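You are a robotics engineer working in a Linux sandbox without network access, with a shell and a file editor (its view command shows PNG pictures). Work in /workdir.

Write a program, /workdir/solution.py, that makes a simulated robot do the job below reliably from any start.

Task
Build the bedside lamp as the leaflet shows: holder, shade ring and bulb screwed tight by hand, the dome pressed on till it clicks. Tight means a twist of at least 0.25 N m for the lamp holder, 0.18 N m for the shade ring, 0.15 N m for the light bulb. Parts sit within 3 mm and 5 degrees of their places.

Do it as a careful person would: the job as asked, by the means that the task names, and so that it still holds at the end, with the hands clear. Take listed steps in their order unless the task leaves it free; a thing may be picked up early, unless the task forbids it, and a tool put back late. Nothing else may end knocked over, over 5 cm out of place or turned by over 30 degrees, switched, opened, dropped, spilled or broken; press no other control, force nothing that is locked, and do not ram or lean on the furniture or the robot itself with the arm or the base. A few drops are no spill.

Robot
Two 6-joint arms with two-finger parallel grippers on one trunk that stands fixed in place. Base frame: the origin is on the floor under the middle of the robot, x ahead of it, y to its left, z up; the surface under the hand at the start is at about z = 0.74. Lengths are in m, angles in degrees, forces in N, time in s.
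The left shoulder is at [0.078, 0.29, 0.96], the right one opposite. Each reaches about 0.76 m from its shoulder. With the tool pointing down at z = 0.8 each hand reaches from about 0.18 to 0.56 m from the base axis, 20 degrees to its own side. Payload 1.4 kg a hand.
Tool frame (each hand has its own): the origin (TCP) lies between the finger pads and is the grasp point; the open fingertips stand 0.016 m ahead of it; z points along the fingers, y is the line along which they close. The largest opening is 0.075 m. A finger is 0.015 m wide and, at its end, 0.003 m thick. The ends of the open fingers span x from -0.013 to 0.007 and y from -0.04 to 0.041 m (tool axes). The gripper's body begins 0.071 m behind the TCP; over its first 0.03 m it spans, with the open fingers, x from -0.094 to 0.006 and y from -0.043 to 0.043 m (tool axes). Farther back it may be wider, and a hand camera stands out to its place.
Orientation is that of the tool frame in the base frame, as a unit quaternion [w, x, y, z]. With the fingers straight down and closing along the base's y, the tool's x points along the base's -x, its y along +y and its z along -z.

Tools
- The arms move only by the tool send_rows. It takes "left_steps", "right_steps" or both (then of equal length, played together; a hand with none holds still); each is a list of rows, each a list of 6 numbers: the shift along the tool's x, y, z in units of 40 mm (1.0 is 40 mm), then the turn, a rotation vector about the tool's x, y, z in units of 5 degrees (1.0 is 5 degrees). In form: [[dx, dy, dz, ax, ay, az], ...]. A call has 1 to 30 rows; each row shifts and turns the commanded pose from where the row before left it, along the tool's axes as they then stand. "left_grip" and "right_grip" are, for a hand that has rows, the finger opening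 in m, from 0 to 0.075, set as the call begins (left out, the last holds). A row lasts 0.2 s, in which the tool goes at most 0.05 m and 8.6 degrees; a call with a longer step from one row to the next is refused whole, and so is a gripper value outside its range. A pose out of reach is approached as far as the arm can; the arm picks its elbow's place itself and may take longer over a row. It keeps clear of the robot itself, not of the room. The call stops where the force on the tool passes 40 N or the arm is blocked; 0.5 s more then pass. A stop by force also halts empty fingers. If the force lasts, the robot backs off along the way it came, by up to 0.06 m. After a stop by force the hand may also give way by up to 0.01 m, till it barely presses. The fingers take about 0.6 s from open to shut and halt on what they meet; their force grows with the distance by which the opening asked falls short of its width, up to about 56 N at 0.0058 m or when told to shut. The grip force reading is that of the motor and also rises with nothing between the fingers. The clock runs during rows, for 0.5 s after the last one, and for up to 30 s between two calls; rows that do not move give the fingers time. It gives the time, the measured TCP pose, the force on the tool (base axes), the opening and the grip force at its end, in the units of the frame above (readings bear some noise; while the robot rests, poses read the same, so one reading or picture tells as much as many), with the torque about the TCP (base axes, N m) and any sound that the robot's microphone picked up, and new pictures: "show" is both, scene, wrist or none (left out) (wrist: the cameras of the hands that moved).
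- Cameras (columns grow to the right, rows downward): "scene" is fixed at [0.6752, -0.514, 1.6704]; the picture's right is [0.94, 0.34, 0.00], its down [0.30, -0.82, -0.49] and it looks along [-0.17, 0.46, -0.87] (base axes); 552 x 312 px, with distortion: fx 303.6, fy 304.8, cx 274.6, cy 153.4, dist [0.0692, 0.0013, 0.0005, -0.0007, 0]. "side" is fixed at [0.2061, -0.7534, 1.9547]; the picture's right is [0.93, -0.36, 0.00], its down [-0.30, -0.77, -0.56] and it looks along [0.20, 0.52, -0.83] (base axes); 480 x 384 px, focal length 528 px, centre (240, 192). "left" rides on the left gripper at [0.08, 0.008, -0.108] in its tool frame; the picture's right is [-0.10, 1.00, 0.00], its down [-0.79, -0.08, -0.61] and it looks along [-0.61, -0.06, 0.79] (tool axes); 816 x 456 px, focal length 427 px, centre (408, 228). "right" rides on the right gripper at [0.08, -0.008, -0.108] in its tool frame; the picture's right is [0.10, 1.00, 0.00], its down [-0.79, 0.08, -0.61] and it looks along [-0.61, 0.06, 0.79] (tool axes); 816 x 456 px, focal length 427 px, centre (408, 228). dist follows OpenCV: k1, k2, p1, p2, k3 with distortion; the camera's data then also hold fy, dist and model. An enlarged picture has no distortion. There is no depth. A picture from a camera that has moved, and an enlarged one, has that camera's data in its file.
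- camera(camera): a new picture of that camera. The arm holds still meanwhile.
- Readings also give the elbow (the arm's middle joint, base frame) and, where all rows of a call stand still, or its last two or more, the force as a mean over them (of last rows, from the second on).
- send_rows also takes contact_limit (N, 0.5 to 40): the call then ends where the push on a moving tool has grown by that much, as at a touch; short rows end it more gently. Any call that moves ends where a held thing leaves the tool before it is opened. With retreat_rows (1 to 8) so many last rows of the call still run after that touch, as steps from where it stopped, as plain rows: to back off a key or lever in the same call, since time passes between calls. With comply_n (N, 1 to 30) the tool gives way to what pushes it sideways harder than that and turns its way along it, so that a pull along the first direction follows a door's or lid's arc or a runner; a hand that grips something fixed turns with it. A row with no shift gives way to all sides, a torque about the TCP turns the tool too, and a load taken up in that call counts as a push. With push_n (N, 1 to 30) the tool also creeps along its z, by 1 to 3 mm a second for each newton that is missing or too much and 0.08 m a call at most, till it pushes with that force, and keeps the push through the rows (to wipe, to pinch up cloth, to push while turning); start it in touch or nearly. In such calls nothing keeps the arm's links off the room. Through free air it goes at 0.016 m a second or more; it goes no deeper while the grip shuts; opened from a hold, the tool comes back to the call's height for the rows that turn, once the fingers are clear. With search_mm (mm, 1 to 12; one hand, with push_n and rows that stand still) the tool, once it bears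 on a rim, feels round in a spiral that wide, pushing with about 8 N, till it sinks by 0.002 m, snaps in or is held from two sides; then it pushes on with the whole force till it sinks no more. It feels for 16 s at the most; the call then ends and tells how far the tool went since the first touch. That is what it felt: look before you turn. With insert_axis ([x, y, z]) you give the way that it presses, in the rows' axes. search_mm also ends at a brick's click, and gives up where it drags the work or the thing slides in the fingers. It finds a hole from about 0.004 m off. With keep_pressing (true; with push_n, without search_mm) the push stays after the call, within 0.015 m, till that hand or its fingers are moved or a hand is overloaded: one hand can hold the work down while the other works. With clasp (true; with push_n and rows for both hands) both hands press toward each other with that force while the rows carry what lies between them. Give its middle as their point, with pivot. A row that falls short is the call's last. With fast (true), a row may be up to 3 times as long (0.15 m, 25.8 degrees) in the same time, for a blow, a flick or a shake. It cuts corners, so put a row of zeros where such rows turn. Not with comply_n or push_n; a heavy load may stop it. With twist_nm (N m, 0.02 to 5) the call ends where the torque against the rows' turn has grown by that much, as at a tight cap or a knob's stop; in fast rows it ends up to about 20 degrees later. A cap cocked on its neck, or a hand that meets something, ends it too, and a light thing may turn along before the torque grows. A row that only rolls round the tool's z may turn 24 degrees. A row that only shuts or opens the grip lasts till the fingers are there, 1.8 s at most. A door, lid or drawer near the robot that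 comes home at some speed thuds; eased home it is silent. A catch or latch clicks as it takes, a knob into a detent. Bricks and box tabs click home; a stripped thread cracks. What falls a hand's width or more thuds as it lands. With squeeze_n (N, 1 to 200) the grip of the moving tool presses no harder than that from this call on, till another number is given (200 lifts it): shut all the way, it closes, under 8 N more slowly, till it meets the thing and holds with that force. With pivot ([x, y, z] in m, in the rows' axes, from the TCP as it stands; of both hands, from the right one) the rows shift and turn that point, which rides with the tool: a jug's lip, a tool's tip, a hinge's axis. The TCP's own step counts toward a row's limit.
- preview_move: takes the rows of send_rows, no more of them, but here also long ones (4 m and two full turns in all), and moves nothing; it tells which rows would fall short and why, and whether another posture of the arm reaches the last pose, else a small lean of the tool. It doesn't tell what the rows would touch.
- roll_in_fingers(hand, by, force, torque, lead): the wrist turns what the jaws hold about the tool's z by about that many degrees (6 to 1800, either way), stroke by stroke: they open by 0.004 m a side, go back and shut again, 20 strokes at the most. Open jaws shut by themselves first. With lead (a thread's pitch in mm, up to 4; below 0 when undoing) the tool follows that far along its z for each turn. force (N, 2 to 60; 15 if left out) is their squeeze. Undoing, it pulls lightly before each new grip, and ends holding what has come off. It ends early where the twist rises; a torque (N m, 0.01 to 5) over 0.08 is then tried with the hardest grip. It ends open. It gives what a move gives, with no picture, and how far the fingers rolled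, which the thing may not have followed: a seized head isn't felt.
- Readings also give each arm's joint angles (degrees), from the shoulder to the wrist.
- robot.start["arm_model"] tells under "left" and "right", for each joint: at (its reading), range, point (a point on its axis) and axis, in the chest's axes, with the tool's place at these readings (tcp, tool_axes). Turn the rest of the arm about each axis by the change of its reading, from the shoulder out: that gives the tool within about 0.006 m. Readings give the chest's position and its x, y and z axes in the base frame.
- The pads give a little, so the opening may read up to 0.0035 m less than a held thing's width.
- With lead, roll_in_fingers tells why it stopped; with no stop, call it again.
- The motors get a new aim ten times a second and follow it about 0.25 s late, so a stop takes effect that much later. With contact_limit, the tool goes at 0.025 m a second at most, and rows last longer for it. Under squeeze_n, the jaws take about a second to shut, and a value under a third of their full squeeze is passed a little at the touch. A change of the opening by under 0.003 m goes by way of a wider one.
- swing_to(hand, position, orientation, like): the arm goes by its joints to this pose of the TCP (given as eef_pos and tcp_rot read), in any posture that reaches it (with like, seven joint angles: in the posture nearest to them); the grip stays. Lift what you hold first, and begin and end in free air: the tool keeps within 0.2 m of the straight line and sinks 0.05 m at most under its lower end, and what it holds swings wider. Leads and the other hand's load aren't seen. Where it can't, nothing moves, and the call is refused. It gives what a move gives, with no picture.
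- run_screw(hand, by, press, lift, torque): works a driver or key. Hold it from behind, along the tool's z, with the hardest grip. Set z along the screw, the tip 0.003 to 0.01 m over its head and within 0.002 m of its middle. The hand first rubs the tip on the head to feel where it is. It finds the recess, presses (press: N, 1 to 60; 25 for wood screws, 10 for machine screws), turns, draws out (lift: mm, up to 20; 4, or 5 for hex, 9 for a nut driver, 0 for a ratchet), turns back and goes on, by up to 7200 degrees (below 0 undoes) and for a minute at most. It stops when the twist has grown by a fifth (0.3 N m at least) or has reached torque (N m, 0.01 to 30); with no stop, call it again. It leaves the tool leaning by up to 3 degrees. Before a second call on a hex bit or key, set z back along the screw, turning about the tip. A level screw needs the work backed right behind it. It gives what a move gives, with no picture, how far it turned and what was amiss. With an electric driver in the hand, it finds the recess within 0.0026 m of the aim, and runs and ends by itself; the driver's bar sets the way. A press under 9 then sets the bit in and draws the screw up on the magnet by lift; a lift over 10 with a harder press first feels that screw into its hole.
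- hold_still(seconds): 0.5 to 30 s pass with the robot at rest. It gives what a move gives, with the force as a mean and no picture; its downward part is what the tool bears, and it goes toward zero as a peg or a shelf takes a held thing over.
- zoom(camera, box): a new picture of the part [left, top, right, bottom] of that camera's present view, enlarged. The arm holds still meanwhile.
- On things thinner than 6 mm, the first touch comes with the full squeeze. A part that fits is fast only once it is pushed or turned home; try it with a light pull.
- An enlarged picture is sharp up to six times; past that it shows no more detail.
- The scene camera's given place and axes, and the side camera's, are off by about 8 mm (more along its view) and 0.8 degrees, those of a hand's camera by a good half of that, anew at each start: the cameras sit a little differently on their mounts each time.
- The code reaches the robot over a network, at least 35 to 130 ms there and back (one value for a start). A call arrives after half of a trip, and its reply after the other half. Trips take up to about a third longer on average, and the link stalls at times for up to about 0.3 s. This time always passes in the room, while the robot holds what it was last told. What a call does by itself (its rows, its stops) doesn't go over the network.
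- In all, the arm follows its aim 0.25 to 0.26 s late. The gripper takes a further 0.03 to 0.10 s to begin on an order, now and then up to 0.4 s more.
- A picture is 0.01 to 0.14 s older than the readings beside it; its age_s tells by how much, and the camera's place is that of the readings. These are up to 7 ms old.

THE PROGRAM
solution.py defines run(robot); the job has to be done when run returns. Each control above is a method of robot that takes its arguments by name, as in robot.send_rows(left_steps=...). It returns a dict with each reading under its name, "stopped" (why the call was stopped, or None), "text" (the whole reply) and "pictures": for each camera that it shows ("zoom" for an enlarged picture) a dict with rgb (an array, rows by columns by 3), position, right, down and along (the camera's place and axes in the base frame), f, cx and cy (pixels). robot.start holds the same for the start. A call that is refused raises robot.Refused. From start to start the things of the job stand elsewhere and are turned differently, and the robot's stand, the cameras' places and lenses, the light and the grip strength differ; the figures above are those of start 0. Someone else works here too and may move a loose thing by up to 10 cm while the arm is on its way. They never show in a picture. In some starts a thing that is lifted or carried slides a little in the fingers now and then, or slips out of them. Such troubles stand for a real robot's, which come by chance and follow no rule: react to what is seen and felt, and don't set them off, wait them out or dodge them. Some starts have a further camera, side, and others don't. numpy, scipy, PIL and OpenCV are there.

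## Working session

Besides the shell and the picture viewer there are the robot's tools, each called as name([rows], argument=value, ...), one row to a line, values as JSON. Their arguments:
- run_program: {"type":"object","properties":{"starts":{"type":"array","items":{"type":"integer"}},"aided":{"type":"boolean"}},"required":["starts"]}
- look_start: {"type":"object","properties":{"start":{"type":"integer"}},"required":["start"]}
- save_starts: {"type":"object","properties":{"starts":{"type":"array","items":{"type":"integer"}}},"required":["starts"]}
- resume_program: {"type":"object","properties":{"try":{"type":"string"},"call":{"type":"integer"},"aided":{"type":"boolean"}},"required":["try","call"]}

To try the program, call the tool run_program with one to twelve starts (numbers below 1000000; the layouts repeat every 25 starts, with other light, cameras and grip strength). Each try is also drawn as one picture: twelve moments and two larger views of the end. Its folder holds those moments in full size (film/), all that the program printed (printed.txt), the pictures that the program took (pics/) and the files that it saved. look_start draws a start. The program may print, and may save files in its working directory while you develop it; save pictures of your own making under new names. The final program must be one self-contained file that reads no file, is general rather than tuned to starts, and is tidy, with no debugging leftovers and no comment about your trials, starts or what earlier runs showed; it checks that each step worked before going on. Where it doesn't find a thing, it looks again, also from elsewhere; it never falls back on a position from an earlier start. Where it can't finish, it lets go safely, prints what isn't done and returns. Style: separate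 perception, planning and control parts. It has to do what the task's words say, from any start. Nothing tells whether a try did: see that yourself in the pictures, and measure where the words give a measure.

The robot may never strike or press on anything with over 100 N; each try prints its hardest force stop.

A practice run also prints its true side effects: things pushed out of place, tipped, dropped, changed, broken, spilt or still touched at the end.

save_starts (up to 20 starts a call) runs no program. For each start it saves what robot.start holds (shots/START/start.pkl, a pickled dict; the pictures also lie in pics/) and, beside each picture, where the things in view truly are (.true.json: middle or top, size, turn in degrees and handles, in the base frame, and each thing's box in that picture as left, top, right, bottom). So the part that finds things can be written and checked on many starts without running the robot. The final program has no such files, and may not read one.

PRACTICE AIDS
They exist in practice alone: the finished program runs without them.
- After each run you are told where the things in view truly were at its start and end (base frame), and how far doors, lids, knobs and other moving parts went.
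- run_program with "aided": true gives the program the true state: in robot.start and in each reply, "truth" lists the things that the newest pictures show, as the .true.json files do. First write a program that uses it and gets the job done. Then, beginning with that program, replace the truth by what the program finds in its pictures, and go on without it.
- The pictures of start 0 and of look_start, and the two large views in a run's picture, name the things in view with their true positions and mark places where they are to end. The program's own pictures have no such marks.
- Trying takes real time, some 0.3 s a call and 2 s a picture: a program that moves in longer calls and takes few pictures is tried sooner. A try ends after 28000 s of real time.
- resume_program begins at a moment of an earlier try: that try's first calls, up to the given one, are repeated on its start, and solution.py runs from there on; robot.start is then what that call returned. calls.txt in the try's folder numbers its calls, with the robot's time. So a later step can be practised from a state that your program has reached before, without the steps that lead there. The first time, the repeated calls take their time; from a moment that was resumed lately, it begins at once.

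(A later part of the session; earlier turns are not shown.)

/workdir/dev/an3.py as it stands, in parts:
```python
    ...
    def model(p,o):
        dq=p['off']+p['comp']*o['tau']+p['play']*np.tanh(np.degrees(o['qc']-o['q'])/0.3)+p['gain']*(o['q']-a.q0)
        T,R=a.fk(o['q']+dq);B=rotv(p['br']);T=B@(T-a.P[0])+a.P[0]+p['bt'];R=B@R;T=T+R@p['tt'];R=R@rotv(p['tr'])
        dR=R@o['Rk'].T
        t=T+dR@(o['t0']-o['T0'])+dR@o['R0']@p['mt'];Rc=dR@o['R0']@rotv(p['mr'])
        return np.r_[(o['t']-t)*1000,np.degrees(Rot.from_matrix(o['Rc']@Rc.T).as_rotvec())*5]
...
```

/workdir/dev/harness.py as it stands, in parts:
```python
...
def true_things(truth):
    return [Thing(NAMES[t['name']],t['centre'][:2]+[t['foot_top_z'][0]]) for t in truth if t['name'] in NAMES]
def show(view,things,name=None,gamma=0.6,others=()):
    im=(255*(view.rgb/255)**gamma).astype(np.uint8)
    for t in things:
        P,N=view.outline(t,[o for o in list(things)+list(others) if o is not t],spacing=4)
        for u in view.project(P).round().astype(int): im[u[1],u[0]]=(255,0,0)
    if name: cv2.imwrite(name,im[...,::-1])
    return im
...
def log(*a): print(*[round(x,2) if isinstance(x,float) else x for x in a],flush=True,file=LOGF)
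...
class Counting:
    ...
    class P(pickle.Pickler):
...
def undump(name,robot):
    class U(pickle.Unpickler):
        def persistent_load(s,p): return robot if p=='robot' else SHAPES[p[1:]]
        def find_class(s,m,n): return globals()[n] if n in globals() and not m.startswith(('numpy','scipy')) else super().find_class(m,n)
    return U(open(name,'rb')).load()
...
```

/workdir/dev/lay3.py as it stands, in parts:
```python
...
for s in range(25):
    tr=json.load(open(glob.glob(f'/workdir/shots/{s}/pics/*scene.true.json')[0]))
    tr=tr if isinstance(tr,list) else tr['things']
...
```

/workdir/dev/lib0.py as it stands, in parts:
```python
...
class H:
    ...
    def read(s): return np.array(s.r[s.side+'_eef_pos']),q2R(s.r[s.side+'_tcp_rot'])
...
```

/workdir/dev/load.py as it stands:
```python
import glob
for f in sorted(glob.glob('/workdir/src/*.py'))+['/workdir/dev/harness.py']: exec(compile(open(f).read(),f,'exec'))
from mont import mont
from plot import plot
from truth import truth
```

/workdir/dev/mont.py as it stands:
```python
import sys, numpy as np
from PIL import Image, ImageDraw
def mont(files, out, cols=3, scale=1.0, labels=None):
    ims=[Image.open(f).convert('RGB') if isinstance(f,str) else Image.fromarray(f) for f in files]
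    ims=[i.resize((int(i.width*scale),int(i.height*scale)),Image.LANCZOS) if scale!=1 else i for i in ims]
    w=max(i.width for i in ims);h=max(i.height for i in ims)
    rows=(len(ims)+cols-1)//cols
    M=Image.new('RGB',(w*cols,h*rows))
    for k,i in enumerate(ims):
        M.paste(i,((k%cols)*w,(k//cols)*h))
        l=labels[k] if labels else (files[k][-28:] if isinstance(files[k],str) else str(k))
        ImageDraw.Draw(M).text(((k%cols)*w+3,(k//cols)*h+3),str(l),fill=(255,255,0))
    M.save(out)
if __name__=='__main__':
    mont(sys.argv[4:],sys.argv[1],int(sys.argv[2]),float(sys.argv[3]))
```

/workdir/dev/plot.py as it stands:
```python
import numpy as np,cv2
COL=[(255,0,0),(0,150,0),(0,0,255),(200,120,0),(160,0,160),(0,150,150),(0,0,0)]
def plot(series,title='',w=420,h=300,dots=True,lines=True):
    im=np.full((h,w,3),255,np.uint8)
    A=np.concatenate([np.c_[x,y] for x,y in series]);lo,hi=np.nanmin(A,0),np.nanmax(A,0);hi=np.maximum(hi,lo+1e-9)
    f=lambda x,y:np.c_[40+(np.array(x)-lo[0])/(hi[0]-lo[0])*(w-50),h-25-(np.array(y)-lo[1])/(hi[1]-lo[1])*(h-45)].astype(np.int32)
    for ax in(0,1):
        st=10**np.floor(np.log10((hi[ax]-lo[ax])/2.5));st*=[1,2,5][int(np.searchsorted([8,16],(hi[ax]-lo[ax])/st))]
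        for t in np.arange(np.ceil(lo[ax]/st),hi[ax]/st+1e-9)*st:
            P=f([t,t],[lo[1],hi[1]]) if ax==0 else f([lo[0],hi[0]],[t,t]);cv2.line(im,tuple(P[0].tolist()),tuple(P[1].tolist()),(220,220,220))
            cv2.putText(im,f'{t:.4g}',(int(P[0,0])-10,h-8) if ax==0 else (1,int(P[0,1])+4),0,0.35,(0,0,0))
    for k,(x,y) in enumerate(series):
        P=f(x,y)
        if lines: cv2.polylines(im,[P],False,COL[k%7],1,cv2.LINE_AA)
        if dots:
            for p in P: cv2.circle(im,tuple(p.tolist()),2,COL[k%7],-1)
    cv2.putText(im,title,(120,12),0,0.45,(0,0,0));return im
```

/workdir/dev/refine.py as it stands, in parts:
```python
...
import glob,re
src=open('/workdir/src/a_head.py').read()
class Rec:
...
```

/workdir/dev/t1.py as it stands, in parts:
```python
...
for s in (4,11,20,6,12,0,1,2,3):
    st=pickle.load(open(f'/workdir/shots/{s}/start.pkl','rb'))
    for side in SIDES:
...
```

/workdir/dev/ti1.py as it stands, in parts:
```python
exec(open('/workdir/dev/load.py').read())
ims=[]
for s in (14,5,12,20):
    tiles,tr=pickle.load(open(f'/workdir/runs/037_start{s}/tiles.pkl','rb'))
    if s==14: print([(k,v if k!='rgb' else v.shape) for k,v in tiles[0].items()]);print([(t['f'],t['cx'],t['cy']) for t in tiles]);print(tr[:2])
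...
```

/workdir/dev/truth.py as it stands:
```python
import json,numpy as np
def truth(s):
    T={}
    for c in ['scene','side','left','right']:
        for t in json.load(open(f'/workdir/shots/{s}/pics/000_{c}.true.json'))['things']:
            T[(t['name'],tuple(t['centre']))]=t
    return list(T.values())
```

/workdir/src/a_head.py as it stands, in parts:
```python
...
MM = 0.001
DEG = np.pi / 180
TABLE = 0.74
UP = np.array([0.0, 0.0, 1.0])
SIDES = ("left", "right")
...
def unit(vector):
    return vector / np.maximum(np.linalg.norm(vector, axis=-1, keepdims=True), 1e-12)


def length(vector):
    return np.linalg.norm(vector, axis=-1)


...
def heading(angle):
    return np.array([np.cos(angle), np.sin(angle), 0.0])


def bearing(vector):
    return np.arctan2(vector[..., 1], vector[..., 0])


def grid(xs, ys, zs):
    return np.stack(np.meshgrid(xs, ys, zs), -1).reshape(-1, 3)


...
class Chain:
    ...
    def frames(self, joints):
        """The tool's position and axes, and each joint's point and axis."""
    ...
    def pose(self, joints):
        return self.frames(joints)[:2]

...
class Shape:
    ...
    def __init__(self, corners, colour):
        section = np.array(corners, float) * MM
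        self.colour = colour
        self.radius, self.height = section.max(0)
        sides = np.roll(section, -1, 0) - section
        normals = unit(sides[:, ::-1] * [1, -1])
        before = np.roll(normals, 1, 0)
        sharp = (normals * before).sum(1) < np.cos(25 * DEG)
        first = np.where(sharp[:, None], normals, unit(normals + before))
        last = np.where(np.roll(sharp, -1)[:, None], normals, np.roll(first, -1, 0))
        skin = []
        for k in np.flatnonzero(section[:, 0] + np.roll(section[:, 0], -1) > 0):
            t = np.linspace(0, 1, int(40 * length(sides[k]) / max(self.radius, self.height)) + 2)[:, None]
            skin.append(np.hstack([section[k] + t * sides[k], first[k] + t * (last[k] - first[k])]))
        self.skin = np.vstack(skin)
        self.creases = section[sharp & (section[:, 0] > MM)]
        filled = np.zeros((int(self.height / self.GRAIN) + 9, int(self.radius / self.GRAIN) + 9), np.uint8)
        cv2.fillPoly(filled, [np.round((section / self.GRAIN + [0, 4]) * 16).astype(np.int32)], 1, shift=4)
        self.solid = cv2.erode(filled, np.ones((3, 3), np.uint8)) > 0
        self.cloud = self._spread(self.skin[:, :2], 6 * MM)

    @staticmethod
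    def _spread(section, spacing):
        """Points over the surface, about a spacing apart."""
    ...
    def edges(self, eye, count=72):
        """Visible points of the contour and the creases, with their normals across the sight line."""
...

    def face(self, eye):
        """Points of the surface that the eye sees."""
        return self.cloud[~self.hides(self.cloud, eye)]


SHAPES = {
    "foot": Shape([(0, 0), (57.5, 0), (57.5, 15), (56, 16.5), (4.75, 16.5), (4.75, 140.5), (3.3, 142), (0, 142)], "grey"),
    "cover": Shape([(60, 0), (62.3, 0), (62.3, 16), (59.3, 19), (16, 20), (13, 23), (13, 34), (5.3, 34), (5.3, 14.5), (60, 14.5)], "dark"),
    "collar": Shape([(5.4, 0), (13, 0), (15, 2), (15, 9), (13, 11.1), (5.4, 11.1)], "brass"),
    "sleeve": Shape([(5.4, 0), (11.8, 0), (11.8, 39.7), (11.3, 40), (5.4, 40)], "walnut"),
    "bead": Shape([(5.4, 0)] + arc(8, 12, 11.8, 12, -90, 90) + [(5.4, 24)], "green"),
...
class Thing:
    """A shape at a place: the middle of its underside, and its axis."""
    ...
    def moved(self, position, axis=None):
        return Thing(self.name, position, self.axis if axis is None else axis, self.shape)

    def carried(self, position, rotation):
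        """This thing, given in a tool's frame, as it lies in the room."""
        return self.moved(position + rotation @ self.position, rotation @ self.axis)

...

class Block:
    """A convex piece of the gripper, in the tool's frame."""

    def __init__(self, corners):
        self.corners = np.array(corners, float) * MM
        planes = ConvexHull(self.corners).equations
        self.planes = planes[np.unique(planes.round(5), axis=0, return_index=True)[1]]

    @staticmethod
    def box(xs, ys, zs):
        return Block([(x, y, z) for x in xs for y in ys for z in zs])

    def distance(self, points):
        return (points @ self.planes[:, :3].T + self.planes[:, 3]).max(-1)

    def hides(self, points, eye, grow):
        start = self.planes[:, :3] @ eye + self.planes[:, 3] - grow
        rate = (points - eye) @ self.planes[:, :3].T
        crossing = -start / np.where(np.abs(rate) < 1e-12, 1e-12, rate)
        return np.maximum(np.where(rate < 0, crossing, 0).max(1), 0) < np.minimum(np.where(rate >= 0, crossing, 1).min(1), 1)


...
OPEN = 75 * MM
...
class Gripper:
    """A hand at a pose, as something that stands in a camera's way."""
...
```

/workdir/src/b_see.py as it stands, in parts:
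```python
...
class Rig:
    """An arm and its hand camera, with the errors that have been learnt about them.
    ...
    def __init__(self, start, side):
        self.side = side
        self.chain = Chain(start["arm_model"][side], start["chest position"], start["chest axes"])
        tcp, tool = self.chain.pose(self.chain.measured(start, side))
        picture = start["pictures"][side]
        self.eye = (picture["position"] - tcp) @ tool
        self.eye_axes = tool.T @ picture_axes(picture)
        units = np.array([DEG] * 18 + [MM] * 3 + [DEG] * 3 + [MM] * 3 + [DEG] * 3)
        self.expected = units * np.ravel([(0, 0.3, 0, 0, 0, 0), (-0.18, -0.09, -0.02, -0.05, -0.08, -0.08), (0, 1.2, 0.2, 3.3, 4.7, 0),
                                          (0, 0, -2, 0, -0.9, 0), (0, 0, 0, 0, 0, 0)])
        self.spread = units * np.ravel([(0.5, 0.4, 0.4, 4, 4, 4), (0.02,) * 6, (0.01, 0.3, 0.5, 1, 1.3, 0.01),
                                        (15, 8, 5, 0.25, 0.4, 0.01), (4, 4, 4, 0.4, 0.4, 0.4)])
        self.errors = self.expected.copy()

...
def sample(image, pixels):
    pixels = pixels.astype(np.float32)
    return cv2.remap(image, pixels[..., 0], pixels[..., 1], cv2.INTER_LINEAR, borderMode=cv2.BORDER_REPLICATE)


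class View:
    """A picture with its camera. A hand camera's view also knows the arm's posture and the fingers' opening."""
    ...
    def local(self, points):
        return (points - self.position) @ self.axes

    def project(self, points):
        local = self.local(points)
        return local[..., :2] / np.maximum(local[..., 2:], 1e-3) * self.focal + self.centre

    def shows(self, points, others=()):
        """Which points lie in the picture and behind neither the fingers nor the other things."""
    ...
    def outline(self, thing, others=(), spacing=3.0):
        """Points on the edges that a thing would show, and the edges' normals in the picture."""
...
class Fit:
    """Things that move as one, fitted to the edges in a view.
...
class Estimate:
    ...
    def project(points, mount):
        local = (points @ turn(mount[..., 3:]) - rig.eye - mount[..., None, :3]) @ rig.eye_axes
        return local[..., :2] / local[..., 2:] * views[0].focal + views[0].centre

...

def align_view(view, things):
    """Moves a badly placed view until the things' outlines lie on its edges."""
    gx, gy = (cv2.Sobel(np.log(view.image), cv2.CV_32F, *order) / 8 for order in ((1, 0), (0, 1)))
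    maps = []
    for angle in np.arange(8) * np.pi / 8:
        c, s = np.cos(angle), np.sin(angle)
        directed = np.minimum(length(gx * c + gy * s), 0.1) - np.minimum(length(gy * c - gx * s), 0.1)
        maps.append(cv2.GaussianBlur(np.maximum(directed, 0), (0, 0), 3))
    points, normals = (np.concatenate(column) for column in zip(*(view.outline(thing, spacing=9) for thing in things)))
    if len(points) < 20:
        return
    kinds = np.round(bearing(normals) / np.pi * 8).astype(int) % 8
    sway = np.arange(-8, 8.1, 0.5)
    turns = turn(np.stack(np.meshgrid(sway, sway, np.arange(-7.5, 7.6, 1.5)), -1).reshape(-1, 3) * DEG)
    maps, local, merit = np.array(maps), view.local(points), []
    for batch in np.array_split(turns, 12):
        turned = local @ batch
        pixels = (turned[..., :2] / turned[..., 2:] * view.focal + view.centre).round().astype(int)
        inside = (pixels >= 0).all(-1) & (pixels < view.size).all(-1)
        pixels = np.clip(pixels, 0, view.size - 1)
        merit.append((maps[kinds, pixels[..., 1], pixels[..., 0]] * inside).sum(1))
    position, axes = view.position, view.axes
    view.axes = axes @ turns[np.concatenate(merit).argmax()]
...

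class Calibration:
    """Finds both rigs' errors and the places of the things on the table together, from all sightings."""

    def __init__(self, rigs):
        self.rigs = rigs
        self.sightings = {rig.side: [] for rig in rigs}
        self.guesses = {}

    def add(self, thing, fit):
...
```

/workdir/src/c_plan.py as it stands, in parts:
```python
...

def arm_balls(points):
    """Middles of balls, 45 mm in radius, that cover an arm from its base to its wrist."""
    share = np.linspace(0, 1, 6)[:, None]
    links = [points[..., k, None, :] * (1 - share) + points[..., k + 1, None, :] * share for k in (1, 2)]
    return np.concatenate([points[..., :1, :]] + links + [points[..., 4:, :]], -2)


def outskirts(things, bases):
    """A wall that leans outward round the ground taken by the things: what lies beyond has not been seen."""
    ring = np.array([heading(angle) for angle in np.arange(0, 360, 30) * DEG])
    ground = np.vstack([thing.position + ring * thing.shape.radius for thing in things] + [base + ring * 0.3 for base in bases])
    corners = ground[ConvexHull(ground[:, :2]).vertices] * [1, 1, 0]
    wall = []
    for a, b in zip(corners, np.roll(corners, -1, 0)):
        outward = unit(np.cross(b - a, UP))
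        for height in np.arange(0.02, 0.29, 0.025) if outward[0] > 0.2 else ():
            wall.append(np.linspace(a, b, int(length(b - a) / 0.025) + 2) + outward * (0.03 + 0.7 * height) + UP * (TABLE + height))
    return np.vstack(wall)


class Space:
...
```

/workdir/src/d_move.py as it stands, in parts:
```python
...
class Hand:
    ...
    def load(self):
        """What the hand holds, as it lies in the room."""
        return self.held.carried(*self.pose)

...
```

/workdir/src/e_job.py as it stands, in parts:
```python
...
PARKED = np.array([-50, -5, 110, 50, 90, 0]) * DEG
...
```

View /workdir/view/a.png

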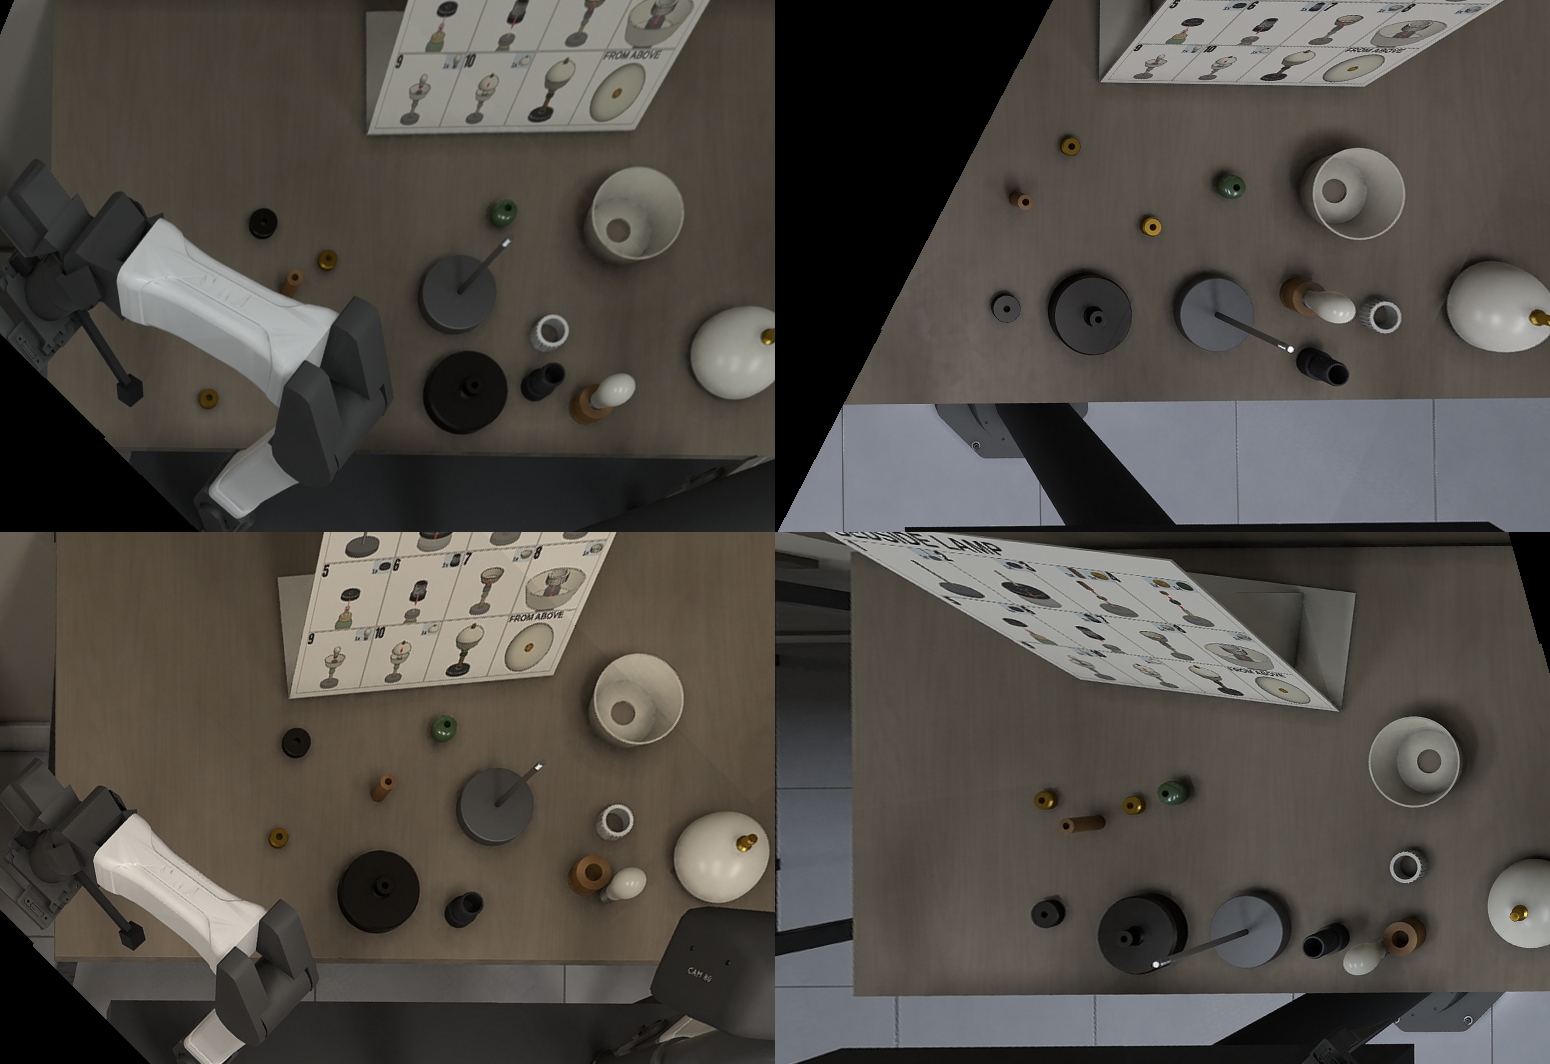

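```bash
cd /workdir; ls dev/cv | head -20; cat > dev/col1.py <<'E'
exec(open('/workdir/dev/load.py').read())
import json,collections
np.set_printoptions(precision=2)
S=collections.defaultdict(list);TB=[]
def feat(rgb):
    l=np.log(rgb+6.);return np.stack([l[...,1],l[...,0]-l[...,1],l[...,2]-l[...,1]],-1)
def collect(v,Ts,tag):
    G=grid(np.arange(.25,.7,.01),np.arange(-.45,.45,.01),[TABLE]);G=G[v.shows(G)]
    if len(G)<50: return
    tb=np.median(feat(sample(v.image-12,v.project(G)[None])[0]),0);TB.append(tb)
    for t in Ts:
        f=Fit(v,[t],[6*MM,6*MM,1*MM] if tag=='scene' else 2*MM,[o for o in Ts if o is not t])
        if f.support<.6: continue
        t2=f.thing;P=t2.shape.face((v.position-t2.position))+t2.position;P=P[v.shows(P,[o for o in Ts if o is not t])]
        if len(P)<8: continue
        c=feat(sample(v.image-12,v.project(P)[None])[0])-tb
        S[t.name,tag].append(np.concatenate([np.median(c,0),np.subtract(*np.percentile(c,[84,16],axis=0))/2,[f.support]]))
for s in range(40):
    st=pickle.load(open(f'/workdir/shots/{s}/start.pkl','rb'))
    tr=json.load(open(glob.glob(f'/workdir/shots/{s}/pics/*scene.true.json')[0]));tr=tr if isinstance(tr,list) else tr['things']
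    collect(View(st['pictures']['scene']),true_things(tr),'scene')
print('table',np.mean(TB,0),np.std(TB,0));TB=[]
for f in sorted(glob.glob('/workdir/runs/03[67]*/v*hover.pkl')):
    v,_=undump(f,None);v.image=cv2.GaussianBlur(v.rgb.astype(np.float32),(0,0),.7)+12;collect(v,_,'hand')
print('table',np.mean(TB,0),np.std(TB,0))
for k in sorted(S): A=np.array(S[k]);print(k,len(A),'mean',A.mean(0)[:3],'sd',A.std(0)[:3],'within',A.mean(0)[3:6],'sup',A[:,6].mean().round(2))
E
OMP_NUM_THREADS=1 python dev/col1.py
```

```text
start12_00.pkl
start12_01.pkl
start12_02.pkl
start12_03.pkl
start12_04.pkl
start12_05.pkl
start12_06.pkl
start12_07.pkl
start12_08.pkl
start12_09.pkl
start12_10.pkl
start12_11.pkl
start12_12.pkl
start12_13.pkl
start12_14.pkl
start12_15.pkl
start12_16.pkl
start12_17.pkl
start12_18.pkl
start12_19.pkl
table [ 4.31  0.1  -0.13] [0.1  0.04 0.03]
table [ 4.4   0.08 -0.14] [0.12 0.03 0.02]
('bead', 'hand') 1 mean [-0.2  -0.2  -0.13] sd [0. 0. 0.] within [0.28 0.11 0.12] sup 0.72
('bead', 'scene') 18 mean [-0.31 -0.14 -0.11] sd [0.08 0.04 0.03] within [0.25 0.1  0.08] sup 0.81
('bulb', 'scene') 14 mean [ 0.28 -0.04  0.03] sd [0.1  0.01 0.02] within [0.39 0.03 0.03] sup 0.77
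('collar', 'hand') 3 mean [-0.28  0.19 -0.88] sd [0.06 0.   0.06] within [0.26 0.06 0.42] sup 0.93
('collar', 'scene') 27 mean [-0.23  0.14 -0.54] sd [0.19 0.02 0.11] within [0.2  0.06 0.31] sup 0.87
('cover', 'hand') 2 mean [-1.01 -0.02  0.03] sd [0.02 0.01 0.  ] within [0.24 0.02 0.03] sup 0.92
('cover', 'scene') 27 mean [-0.89 -0.03  0.05] sd [0.34 0.02 0.03] within [0.27 0.03 0.03] sup 0.8
('dome', 'scene') 24 mean [ 0.63 -0.06  0.05] sd [0.11 0.01 0.01] within [0.26 0.02 0.03] sup 0.87
('foot', 'scene') 28 mean [-0.19 -0.07  0.11] sd [0.11 0.01 0.01] within [0.19 0.03 0.04] sup 0.83
('holder', 'hand') 5 mean [-1.13 -0.06  0.11] sd [0.11 0.   0.01] within [0.34 0.04 0.05] sup 0.85
('holder', 'scene') 22 mean [-1.07 -0.03  0.06] sd [0.11 0.01 0.01] within [0.47 0.03 0.05] sup 0.77
('ring', 'hand') 1 mean [ 0.29 -0.08  0.09] sd [0. 0. 0.] within [0.41 0.01 0.02] sup 0.89
('ring', 'scene') 19 mean [ 0.1  -0.05  0.06] sd [0.2  0.02 0.02] within [0.3  0.02 0.03] sup 0.78
('shade', 'hand') 4 mean [ 0.24 -0.03  0.02] sd [0.18 0.03 0.01] within [0.16 0.01 0.01] sup 0.78
('shade', 'scene') 14 mean [ 0.36 -0.05  0.03] sd [0.07 0.   0.01] within [0.28 0.01 0.02] sup 0.69
('sleeve', 'hand') 2 mean [-0.33  0.2  -0.28] sd [0.05 0.01 0.  ] within [0.15 0.05 0.1 ] sup 0.87
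('sleeve', 'scene') 22 mean [-0.37  0.12 -0.14] sd [0.13 0.06 0.08] within [0.24 0.08 0.11] sup 0.72
('spacer', 'hand') 1 mean [-1.46  0.01 -0.02] sd [0. 0. 0.] within [0.37 0.02 0.04] sup 0.96
('spacer', 'scene') 23 mean [-0.81 -0.02  0.03] sd [0.25 0.02 0.03] within [0.31 0.02 0.03] sup 0.89
('stand', 'scene') 21 mean [-0.36  0.14 -0.18] sd [0.16 0.04 0.07] within [0.38 0.06 0.11] sup 0.83
```

```bash
cd /workdir; python - <<'E'
import re
s=open('src/a_head.py').read()
s=s.replace('"walnut"','"wood"').replace('"beech"','"wood"').replace('"linen"','"pale"').replace('"white"','"pale"')
s=s.replace('''        self.cloud = self._spread(self.skin[:, :2], 6 * MM)
''','''        self.cloud = self._spread(self.skin[:, :2], 6 * MM)
        self.section = section
''')
s=s.replace('''
    def face(self, eye):
        """Points of the surface that the eye sees."""
        return self.cloud[~self.hides(self.cloud, eye)]
''','')
s=s.replace('''class Block:
''','''# Parts that can lie on their side, with the tilt at which they do (degrees), and those that are the same either way up.
LYING = {"collar": 90, "sleeve": 90, "bead": 90, "spacer": 90, "holder": 99, "ring": 90, "bulb": 78.5}
REVERSIBLE = ("collar", "sleeve", "bead", "spacer", "ring")


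def on_table(name, axis=UP):
    """A thing that rests on the table with that axis, its middle over the origin."""
    shape = SHAPES[name]
    lowest = (shape.section @ [-length(axis[:2]), axis[2]]).min()
    return Thing(name, UP * (TABLE - lowest) - axis * [1, 1, 0] * shape.height / 2, axis)


def lying_poses(name):
    yaws = np.arange(0, 180 if name in REVERSIBLE else 360, 15) * DEG if name in LYING else ()
    return [on_table(name, heading(yaw) * np.sin(LYING[name] * DEG) + UP * np.cos(LYING[name] * DEG)) for yaw in yaws]


class Block:
''')
s=s.replace('''    def carried(self, position, rotation):''','''    def shifted(self, shift):
        return self.moved(self.position + shift)

    def carried(self, position, rotation):''')
s+='''

def arm_balls(points):
    """Middles of balls, 45 mm in radius, that cover an arm from its base to its wrist, given its joints' points."""
    share = np.linspace(0, 1, 6)[:, None]
    links = [points[..., k, None, :] * (1 - share) + points[..., k + 1, None, :] * share for k in (1, 2)]
    return np.concatenate([points[..., :1, :]] + links + [points[..., 4:, :]], -2)


class Limb:
    """An arm, as something that stands in a camera's way."""

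    def __init__(self, points):
        self.balls = arm_balls(points)

    def hides(self, points, eye):
        rays, balls = points - eye, self.balls - eye
        along = np.clip(unit(rays) @ balls.T, 0, length(rays)[:, None])
        return (length(balls) ** 2 - along ** 2 < 0.05 ** 2).any(1)
'''
open('src/a_head.py','w').write(s)
s=open('src/c_plan.py').read()
s=re.sub(r'def arm_balls.*?\n\n\n','',s,flags=re.S,count=1)
open('src/c_plan.py','w').write(s)
s=open('src/b_see.py').read()
old=s[s.index('def align_view'):s.index('    points, normals = (np.concatenate(column) for column in zip(*(view.outline(thing, spacing=9)')]
s=s.replace(old,'''def edge_maps(view, blur):
    """How much of an edge there is round each pixel, for each of eight directions of its normal."""
    gx, gy = (cv2.Sobel(np.log(view.image), cv2.CV_32F, *order) / 8 for order in ((1, 0), (0, 1)))
    maps = []
    for c, s, _ in (heading(angle).astype(np.float32) for angle in np.arange(8) * np.pi / 8):
        directed = np.minimum(length(gx * c + gy * s), 0.1) - np.minimum(length(gy * c - gx * s), 0.1)
        maps.append(cv2.GaussianBlur(np.maximum(directed, 0), (0, 0), blur))
    return np.array(maps)


def edge_kinds(normals):
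    return np.round(bearing(normals) / np.pi * 8).astype(int) % 8


def align_view(view, things):
    """Moves a badly placed view until the things' outlines lie on its edges."""
''')
s=s.replace('''    kinds = np.round(bearing(normals) / np.pi * 8).astype(int) % 8
    sway =''','''    sway =''')
s=s.replace("    maps, local, merit = np.array(maps), view.local(points), []","    maps, kinds, local, merit = edge_maps(view, 3), edge_kinds(normals), view.local(points), []")
s=s.replace('''class Calibration:''','''def mosaic(tiles):
    """One picture out of enlarged pictures from the same place."""
    focal = np.mean([tile["f"] for tile in tiles])
    corners = np.array([(np.array([[0, 0], tile["rgb"].shape[1::-1]]) - [tile["cx"], tile["cy"]]) * focal / tile["f"] for tile in tiles])
    first = corners.min((0, 1))
    size = (corners.max((0, 1)) - first).astype(int)
    rgb = np.zeros((size[1], size[0], 3), np.uint8)
    for tile, corner in zip(tiles, corners[:, 0] - first):
        scale = focal / tile["f"]
        warp = np.column_stack([np.eye(2) * scale, corner + (scale - 1) / 2])
        cv2.warpAffine(tile["rgb"], warp, tuple(size), rgb, cv2.INTER_CUBIC, cv2.BORDER_TRANSPARENT)
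    return {**tiles[0], "rgb": rgb, "f": focal, "cx": -first[0], "cy": -first[1]}


# Mean and spread of each material's colour beside the table's: logarithms of green, of red over green and of blue over green.
COLOURS = {"table": ((0, 0, 0), (0.25, 0.025, 0.03)), "grey": ((-0.2, -0.07, 0.12), (0.3, 0.035, 0.05)),
           "dark": ((-1.1, -0.03, 0.05), (0.45, 0.05, 0.07)), "brass": ((-0.25, 0.16, -0.75), (0.5, 0.09, 0.35)),
           "wood": ((-0.3, 0.18, -0.24), (0.4, 0.07, 0.11)), "green": ((-0.28, -0.2, -0.12), (0.45, 0.09, 0.12)),
           "pale": ((0.35, -0.05, 0.05), (0.4, 0.03, 0.04))}


class Finder:
    """Searches a view for things anywhere on the part of the table that the arms reach."""

    def __init__(self, view, bases):
        places = grid(np.arange(0.2, 0.82, 0.004), np.arange(-0.7, 0.7, 0.004), [0.0])
        places = places[length(places[:, None, :2] - np.array(bases)[:, :2]).min(1) < 0.76]
        self.view, self.places = view, places[view.shows(places + UP * (TABLE + 0.01))]
        self.edges = edge_maps(view, 2.2)
        tints = np.log(view.image - 6) @ np.float32([[0, 1, 0], [1, -1, -1], [0, 0, 1]])
        middle = self.places[(np.abs(self.places[:, 1]) < 0.45) & (self.places[:, 0] < 0.65)]
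        tints -= np.median(self.read(tints, middle + UP * TABLE), 0) if len(middle) else 0
        odds = {name: np.exp(-0.5 * length((tints - np.float32(mean)) / np.float32(spread)) ** 2) for name, (mean, spread) in COLOURS.items()}
        self.likeness = {name: odd / (0.02 + np.max(list(odds.values()), 0)) for name, odd in odds.items()}

    def read(self, image, points, *layer):
        column, row = np.moveaxis(np.clip(self.view.project(points) + 0.5, 0, self.view.size - 1).astype(int), -1, 0)
        return image[(*layer, row, column)]

    def tint(self, thing, shifts=np.zeros((1, 3)), count=16):
        """How well the colour suits a thing, for each shift of it."""
        cloud = thing.cloud
        return self.read(self.likeness[thing.shape.colour], cloud[np.linspace(0, len(cloud) - 1, count).astype(int)] + shifts[:, None]).mean(1)

    def scan(self, model):
        """Places where colour and edges suit a model that stands over the origin, as (merit, thing)."""
        tint = self.tint(model, self.places)
        places, tint = self.places[tint > 0.3], tint[tint > 0.3]
        cells, hits = (places[:, :2] // 0.05) @ [1, 100], []
        for cell in np.unique(cells):
            near = places[cells == cell]
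            points, normals = self.view.outline(model.shifted(near.mean(0)), spacing=4)
            if len(points) > 15:
                merit = self.read(self.edges, points + (near - near.mean(0))[:, None], edge_kinds(normals)).mean(1) * tint[cells == cell]
                hits.append((merit.max(), model.shifted(near[merit.argmax()])))
        return hits

    def is_free(self, thing, known):
        """Whether a thing would stand neither in a known one nor behind it."""
        known = [other for other in known if {other.name, thing.name} != {"bulb", "stand"}]
        apart = all(length((thing.middle - other.middle)[:2]) > 0.7 * (thing.shape.radius + other.shape.radius) for other in known)
        return apart and self.view.shows(thing.cloud[::3], known).mean() > 0.5

    def judge(self, thing, known):
        """Fits a thing that may be there. Gives its merit (0 to 1) and the fitted thing."""
        fit = Fit(self.view, [thing], [2.5 * MM, 2.5 * MM, 1 * MM], known, 1e-5 if thing.axis[2] > 0.9 else 5 * DEG)
        found = on_table(thing.name, fit.thing.axis) if thing.axis[2] < 0.9 else thing
        found = found.shifted((fit.thing.middle - found.middle) * [1, 1, 0])
        return fit.support * self.tint(fit.thing, count=60)[0] ** 0.5 * (fit.count > 25), found

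    def find(self, wanted, known):
        """Finds one thing for each list of models, where it can."""
        names, judged, found = [models[0].name for models in wanted], [], []
        for models in {models[0].name: models for models in wanted}.values():
            hits = sorted((hit for model in models for hit in self.scan(model)), key=lambda hit: -hit[0])
            hits = [thing for _, thing in hits[:40] if self.is_free(thing, known)]
            judged += [self.judge(thing, known) for thing in hits[:8]]
        for merit, thing in sorted(judged, key=lambda hit: -hit[0] * hit[1].shape.radius ** 0.1):
            log('   cand', thing.name, round(merit, 2), thing.middle * 1000, thing.name in names and self.is_free(thing, known + found)) if VERBOSE and merit > 0.3 else 0  #dev
            if merit > 0.5 and thing.name in names and self.is_free(thing, known + found):
                names.remove(thing.name)
                found.append(thing)
        return found


class Calibration:''')
open('src/b_see.py','w').write(s)
E
echo "VERBOSE=False" >> dev/harness.py
cat > dev/det1.py <<'E'
exec(open('/workdir/dev/load.py').read())
ALL=['foot','cover','collar','collar','sleeve','bead','spacer','holder','shade','ring','bulb','dome','stand']
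for f in sorted(glob.glob(sys.argv[1]+'/tiles.pkl')):
    tiles,tr=pickle.load(open(f,'rb'))[:2];s=int(f.split('start')[-1].split('/')[0])
    st=pickle.load(open(f'/workdir/shots/{s%25}/start.pkl','rb'));rigs=[Rig(st,x) for x in SIDES]
    if not tr:
        import json;tr=json.load(open(glob.glob(f'/workdir/shots/{s%25}/pics/*scene.true.json')[0]));tr=tr if isinstance(tr,list) else tr['things']
    t0=time.time();v=View(mosaic(tiles))
    for r in rigs:
        fr=r.frames(PARKED);v.blinds+=[Limb(fr[2]),Gripper(fr[:2],OPEN,5*MM)]
    F=Finder(v,[r.base for r in rigs]);Ts=true_things(tr)
    VERBOSE=len(sys.argv)>2
    found=F.find([[on_table(n)] for n in ALL],[])
    D=np.array([min((t.position-u.position for u in Ts if u.name==t.name),key=length,default=np.zeros(3)) for t in found]);m=np.median(D,0)
    miss=list(ALL);[miss.remove(t.name) for t in found]
    print(f[-22:-10],'%.1fs'%(time.time()-t0),'shift',m*1000,'missing',miss,'|',' '.join('%s:%.0f/%.2f'%(t.name,length((d-m)[:2])*1000,F.judge(t,[o for o in found if o is not t])[0]) for t,d in zip(found,D)))
    show(v,found,f'/workdir/view/det{s}.png',gamma=.7)
E
OMP_NUM_THREADS=1 python dev/det1.py 'runs/037*'
```

```text
/037_start10 20.0s shift [-0.9  1.6  0. ] missing [] | stand:1/0.90 bead:1/0.90 spacer:1/0.84 holder:2/0.79 bulb:1/0.74 sleeve:2/0.79 cover:1/0.66 collar:1/0.77 collar:1/0.76 foot:1/0.64 dome:8/0.57 ring:1/0.66 shade:1/0.52
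/037_start12 17.8s shift [ 3.9 17.4  0. ] missing ['collar'] | dome:3/0.90 cover:1/0.81 spacer:4/0.88 bead:2/0.91 ring:2/0.86 bulb:3/0.87 collar:3/0.90 holder:2/0.85 sleeve:2/0.90 stand:2/0.79 foot:1/0.70 shade:3/0.64
/037_start14 12.4s shift [ 14.3 -19.3   0. ] missing ['collar'] | dome:6/0.90 cover:4/0.85 bead:4/0.92 ring:1/0.89 spacer:6/0.86 collar:4/0.86 holder:3/0.79 bulb:3/0.86 sleeve:5/0.73 foot:1/0.61 shade:7/0.59 stand:5/0.75
/037_start20 12.8s shift [-5.1 -4.4  0. ] missing ['holder'] | cover:3/0.90 spacer:6/0.92 bead:2/0.85 collar:5/0.81 stand:3/0.79 collar:3/0.83 shade:5/0.71 dome:6/0.68 sleeve:4/0.79 ring:4/0.73 foot:1/0.66 bulb:480/0.57
/037_start22 10.2s shift [-6.9 -1.1  0. ] missing ['foot', 'cover', 'collar', 'bead', 'holder', 'ring', 'stand'] | spacer:3/0.90 collar:4/0.89 bulb:4/0.85 sleeve:3/0.90 dome:3/0.65 shade:1/0.59
s/037_start5 10.2s shift [-5.3 -8.3  0. ] missing ['spacer', 'bulb'] | dome:6/0.80 cover:2/0.79 holder:4/0.84 sleeve:4/0.89 bead:3/0.82 collar:2/0.76 collar:4/0.76 shade:1/0.65 foot:0/0.59 ring:3/0.65 stand:2/0.62
```

```bash
cd /workdir; rm -f view/a.png; python dev/mont.py view/a.png 2 0.55 view/det22.png view/det20.png view/det5.png view/det12.png; OMP_NUM_THREADS=1 python dev/det1.py 'runs/037_start20' v | head -30;  OMP_NUM_THREADS=1 python dev/det1.py 'runs/037_start5' v | head -30
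```

```text
   cand cover 0.88 [311.3  21.8 757. ] True
   cand spacer 0.89 [341.7 175.3 745. ] True
   cand bead 0.87 [534.2 -31.2 752. ] True
   cand collar 0.85 [522.1 178.2 745.6] True
   cand stand 0.8 [ 307.5 -394.8  751.6] True
   cand collar 0.84 [514.   38.7 745.6] True
   cand shade 0.7 [ 583.9 -426.   759.6] True
   cand dome 0.67 [ 359.6 -596.8  777.7] True
   cand sleeve 0.79 [485.9 102.1 760. ] True
   cand ring 0.73 [ 417.1 -398.   748. ] True
   cand sleeve 0.76 [486.1 100.9 760. ] False
   cand foot 0.65 [ 316.5 -148.6  811. ] True
   cand dome 0.62 [ 360.  -597.8  777.7] False
   cand foot 0.63 [ 316.7 -149.3  811. ] False
   cand bulb 0.59 [ 732.4 -183.9  778.1] True
   cand dome 0.46 [ 583.9 -411.9  777.7] False
   cand bulb 0.51 [ 755.5 -165.7  778.1] False
   cand spacer 0.47 [ 310.7 -281.9  745. ] False
   cand bulb 0.45 [759.1 -65.8 778.1] False
   cand holder 0.43 [764.1 522.8 761.8] True
   cand collar 0.45 [512.1  49.5 745.6] False
   cand ring 0.42 [ 734.5 -149.6  748. ] False
   cand dome 0.37 [ 354.3 -596.4  777.7] False
   cand ring 0.41 [ 267.9 -320.1  748. ] False
   cand ring 0.4 [ 698.9 -192.7  748. ] False
   cand holder 0.4 [ 314.8 -296.4  761.8] True
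   cand spacer 0.39 [ 417.6 -397.2  745. ] False
   cand bulb 0.39 [ 427.3 -426.6  778.1] False
   cand bead 0.39 [550.1 -45.7 752. ] False
   cand spacer 0.39 [ 760.9 -212.1  745. ] False
   cand dome 0.83 [ 463.3 -519.3  777.7] True
   cand cover 0.8 [452.7 122.5 757. ] True
   cand cover 0.79 [452.5 122.3 757. ] False
   cand holder 0.84 [ 371.7 -236.   761.8] True
   cand sleeve 0.89 [632.7 235.4 760. ] True
   cand bead 0.83 [653.  -98.7 752. ] True
   cand bead 0.83 [652.9 -98.7 752. ] False
   cand bead 0.81 [652.8 -99.3 752. ] False
   cand bead 0.81 [652.9 -99.2 752. ] False
   cand collar 0.78 [589.1  23.4 745.6] True
   cand collar 0.77 [716.2 151.3 745.6] True
   cand shade 0.65 [ 645.2 -273.3  759.6] True
   cand collar 0.76 [716.2 151.1 745.6] False
   cand shade 0.63 [ 645.4 -272.6  759.6] False
   cand foot 0.62 [453.7 -72.8 811. ] True
   cand foot 0.6 [452.2 -75.6 811. ] False
   cand ring 0.65 [ 448.4 -338.9  748. ] True
   cand stand 0.61 [ 480.2 -212.7  751.6] True
   cand spacer 0.52 [ 365.2 -253.4  745. ] False
   cand spacer 0.5 [ 373.5 -233.4  745. ] False
   cand collar 0.48 [ 499.4 -200.   745.6] False
   cand ring 0.43 [ 454.5 -337.   748. ] False
   cand dome 0.36 [ 643.  -304.8  777.7] False
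   cand bulb 0.38 [ 462.9 -246.4  778.1] True
   cand sleeve 0.41 [ 500.4 -198.6  760. ] False
   cand dome 0.34 [ 649.7 -287.9  777.7] False
   cand collar 0.39 [ 499.3 -202.5  745.6] False
   cand dome 0.33 [ 642.  -291.8  777.7] False
   cand shade 0.33 [ 456.8 -507.3  759.6] False
   cand collar 0.38 [ 483.4 -204.4  745.6] FalseTraceback (most recent call last):
  File "/workdir/dev/det1.py", line 13, in <module>
    found=F.find([[on_table(n)] for n in ALL],[])
  File "/workdir/src/b_see.py", line 418, in find
    log('   cand', thing.name, round(merit, 2), thing.middle * 1000, thing.name in names and self.is_free(thing, known + found)) if VERBOSE and merit > 0.3 else 0  #dev
    ~~~^^^^^^^^^^^^^^^^^^^^^^^^^^^^^^^^^^^^^^^^^^^^^^^^^^^^^^^^^^^^^^^^^^^^^^^^^^^^^^^^^^^^^^^^^^^^^^^^^^^^^^^^^^^^^^^^^^^^^^^^^
  File "/workdir/dev/harness.py", line 21, in log
    def log(*a): print(*[round(x,2) if isinstance(x,float) else x for x in a],flush=True,file=LOGF)
                 ~~~~~^^^^^^^^^^^^^^^^^^^^^^^^^^^^^^^^^^^^^^^^^^^^^^^^^^^^^^^^^^^^^^^^^^^^^^^^^^^^^
BrokenPipeError: [Errno 32] Broken pipe
Exception ignored on flushing sys.stdout:
BrokenPipeError: [Errno 32] Broken pipe
Traceback (most recent call last):
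  File "/workdir/dev/det1.py", line 13, in <module>
    found=F.find([[on_table(n)] for n in ALL],[])
  File "/workdir/src/b_see.py", line 418, in find
    log('   cand', thing.name, round(merit, 2), thing.middle * 1000, thing.name in names and self.is_free(thing, known + found)) if VERBOSE and merit > 0.3 else 0  #dev
    ~~~^^^^^^^^^^^^^^^^^^^^^^^^^^^^^^^^^^^^^^^^^^^^^^^^^^^^^^^^^^^^^^^^^^^^^^^^^^^^^^^^^^^^^^^^^^^^^^^^^^^^^^^^^^^^^^^^^^^^^^^^^
  File "/workdir/dev/harness.py", line 21, in log
    def log(*a): print(*[round(x,2) if isinstance(x,float) else x for x in a],flush=True,file=LOGF)
                 ~~~~~^^^^^^^^^^^^^^^^^^^^^^^^^^^^^^^^^^^^^^^^^^^^^^^^^^^^^^^^^^^^^^^^^^^^^^^^^^^^^
BrokenPipeError: [Errno 32] Broken pipe
Exception ignored on flushing sys.stdout:
BrokenPipeError: [Errno 32] Broken pipe
```

View /workdir/view/a.png

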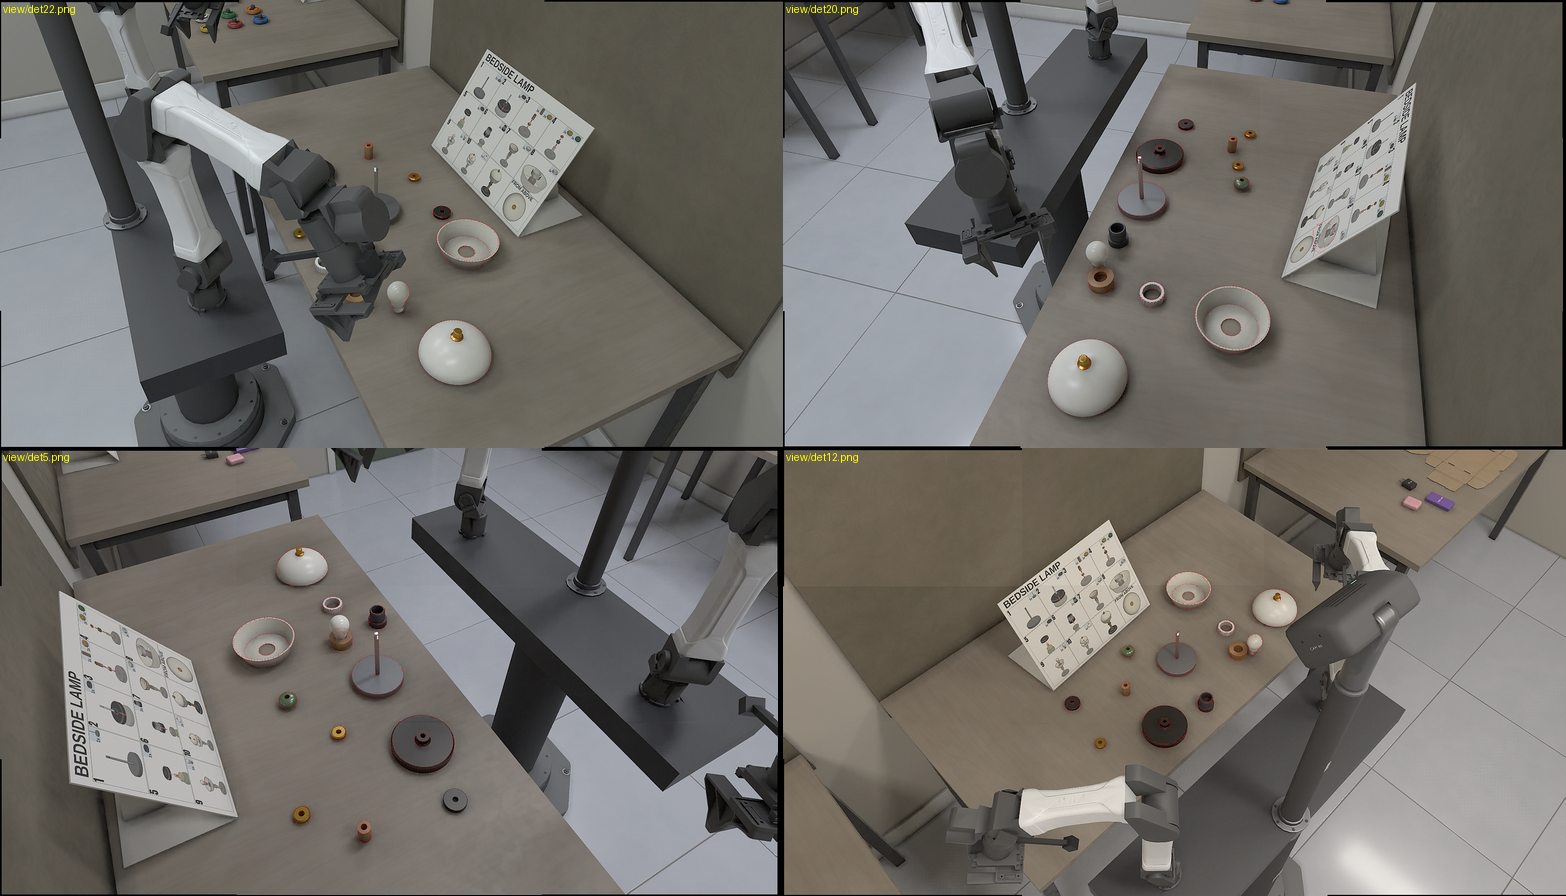

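```bash
cd /workdir; grep -h "drop\|^PICK" runs/037_start14/log.txt runs/037_start5/log.txt | cut -c1-80; cat > dev/t5.py <<'E'
exec(open('/workdir/dev/load.py').read())
st=pickle.load(open('/workdir/shots/0/start.pkl','rb'));rig=Rig(st,'right')
for j3 in (2,8,14,20,26,32,38,44,50,60):
    P=rig.chain.frames(np.array([0,30,j3,40,90,0])*DEG)[2];print(j3,round(length(P[3]-P[1])*1000),end=' | ')
print();print(P*1000)
for q in ([-50,-5,110,50,90,0],[-90,25,80,50,90,0],[-90,25,70,40,90,0],[-90,-5,110,50,90,0]): print(rig.chain.pose(np.array(q)*DEG)[0]*1000,rig.chain.pose(np.array(q)*DEG)[1][:,2])
E
python dev/t5.py
```

```text
PICK cover left cost 0.0 q [ 56.5  26.5 118.1  -3.2  87.1  -1.6] local [ 0.6 -0.
  drop 17.0
PICK collar left cost 0.0 q [20.9 39.1 95.8 19.  88.3 -2.2] local [ 1.3 -0.6 -1.
  drop 13.0
PICK sleeve left cost 0.0 q [ 16.6  25.9 114.   14.   92.1   4.6] local [ 0.4 -0
  drop 1.0
PICK bead right cost 0.0 q [17.  47.3 80.  22.7 93.4  2.6] local [ 2.2  0.2 -1.5
  drop 1.0
PICK collar right cost 0.6 q [69.2 64.  51.5 23.5 88.3 -3.3] local [ 0.2  0.6 -0
  drop 1.0
PICK spacer left cost 0.0 q [ 8.1 45.  85.2 23.6 87.9 -2.8] local [ 1.8 -0.3 -1.
  drop 1.0
PICK holder right cost 0.0 q [ 10.5  -4.6 148.5  11.9  73.2 -35.5] local [ 1.7  
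PICK shade right cost 0.0 q [-19.6  41.6  86.6  29.1  72.6  10. ] local [ 1.  -0
  drop 1.0
PICK ring right cost 0.0 q [ 14.4  12.2 137.4   1.5  98.1  10.7] local [ 1.6  0.
PICK cover left cost 0.0 q [ 21.5  19.7 128.9  -9.6  85.9  -3.4] local [ 0.6 -0.
  drop 19.0
PICK collar left cost 0.0 q [26.  63.3 49.9 37.7 88.3  0.2] local [ 1.5 -0.9 -1.
  drop 14.0
PICK sleeve left cost 0.0 q [ 5.5 58.3 56.3 36.4 90.3  3.1] local [ 0.5 -0.1 -0.
  drop 1.0
2 514 | 8 516 | 14 516 | 20 515 | 26 513 | 32 510 | 38 505 | 44 498 | 50 491 | 60 475 | 
[[  60.1 -299.9  919.1]
 [  80.1 -299.9  960. ]
 [ 212.1 -299.9 1188.6]
 [ 457.1 -299.8 1248.6]
 [ 539.2 -299.8 1231.3]
 [ 540.8 -299.9 1178.3]]
[ 259.9 -538.   981.1] [ 0.3 -0.3 -0.9]
[  60.1 -745.3  957.4] [-0.  -0.4 -0.9]
[  60.1 -819.5 1036.6] [-0.  -0.7 -0.7]
[  60.1 -610.7  981.1] [-0.  -0.4 -0.9]
```

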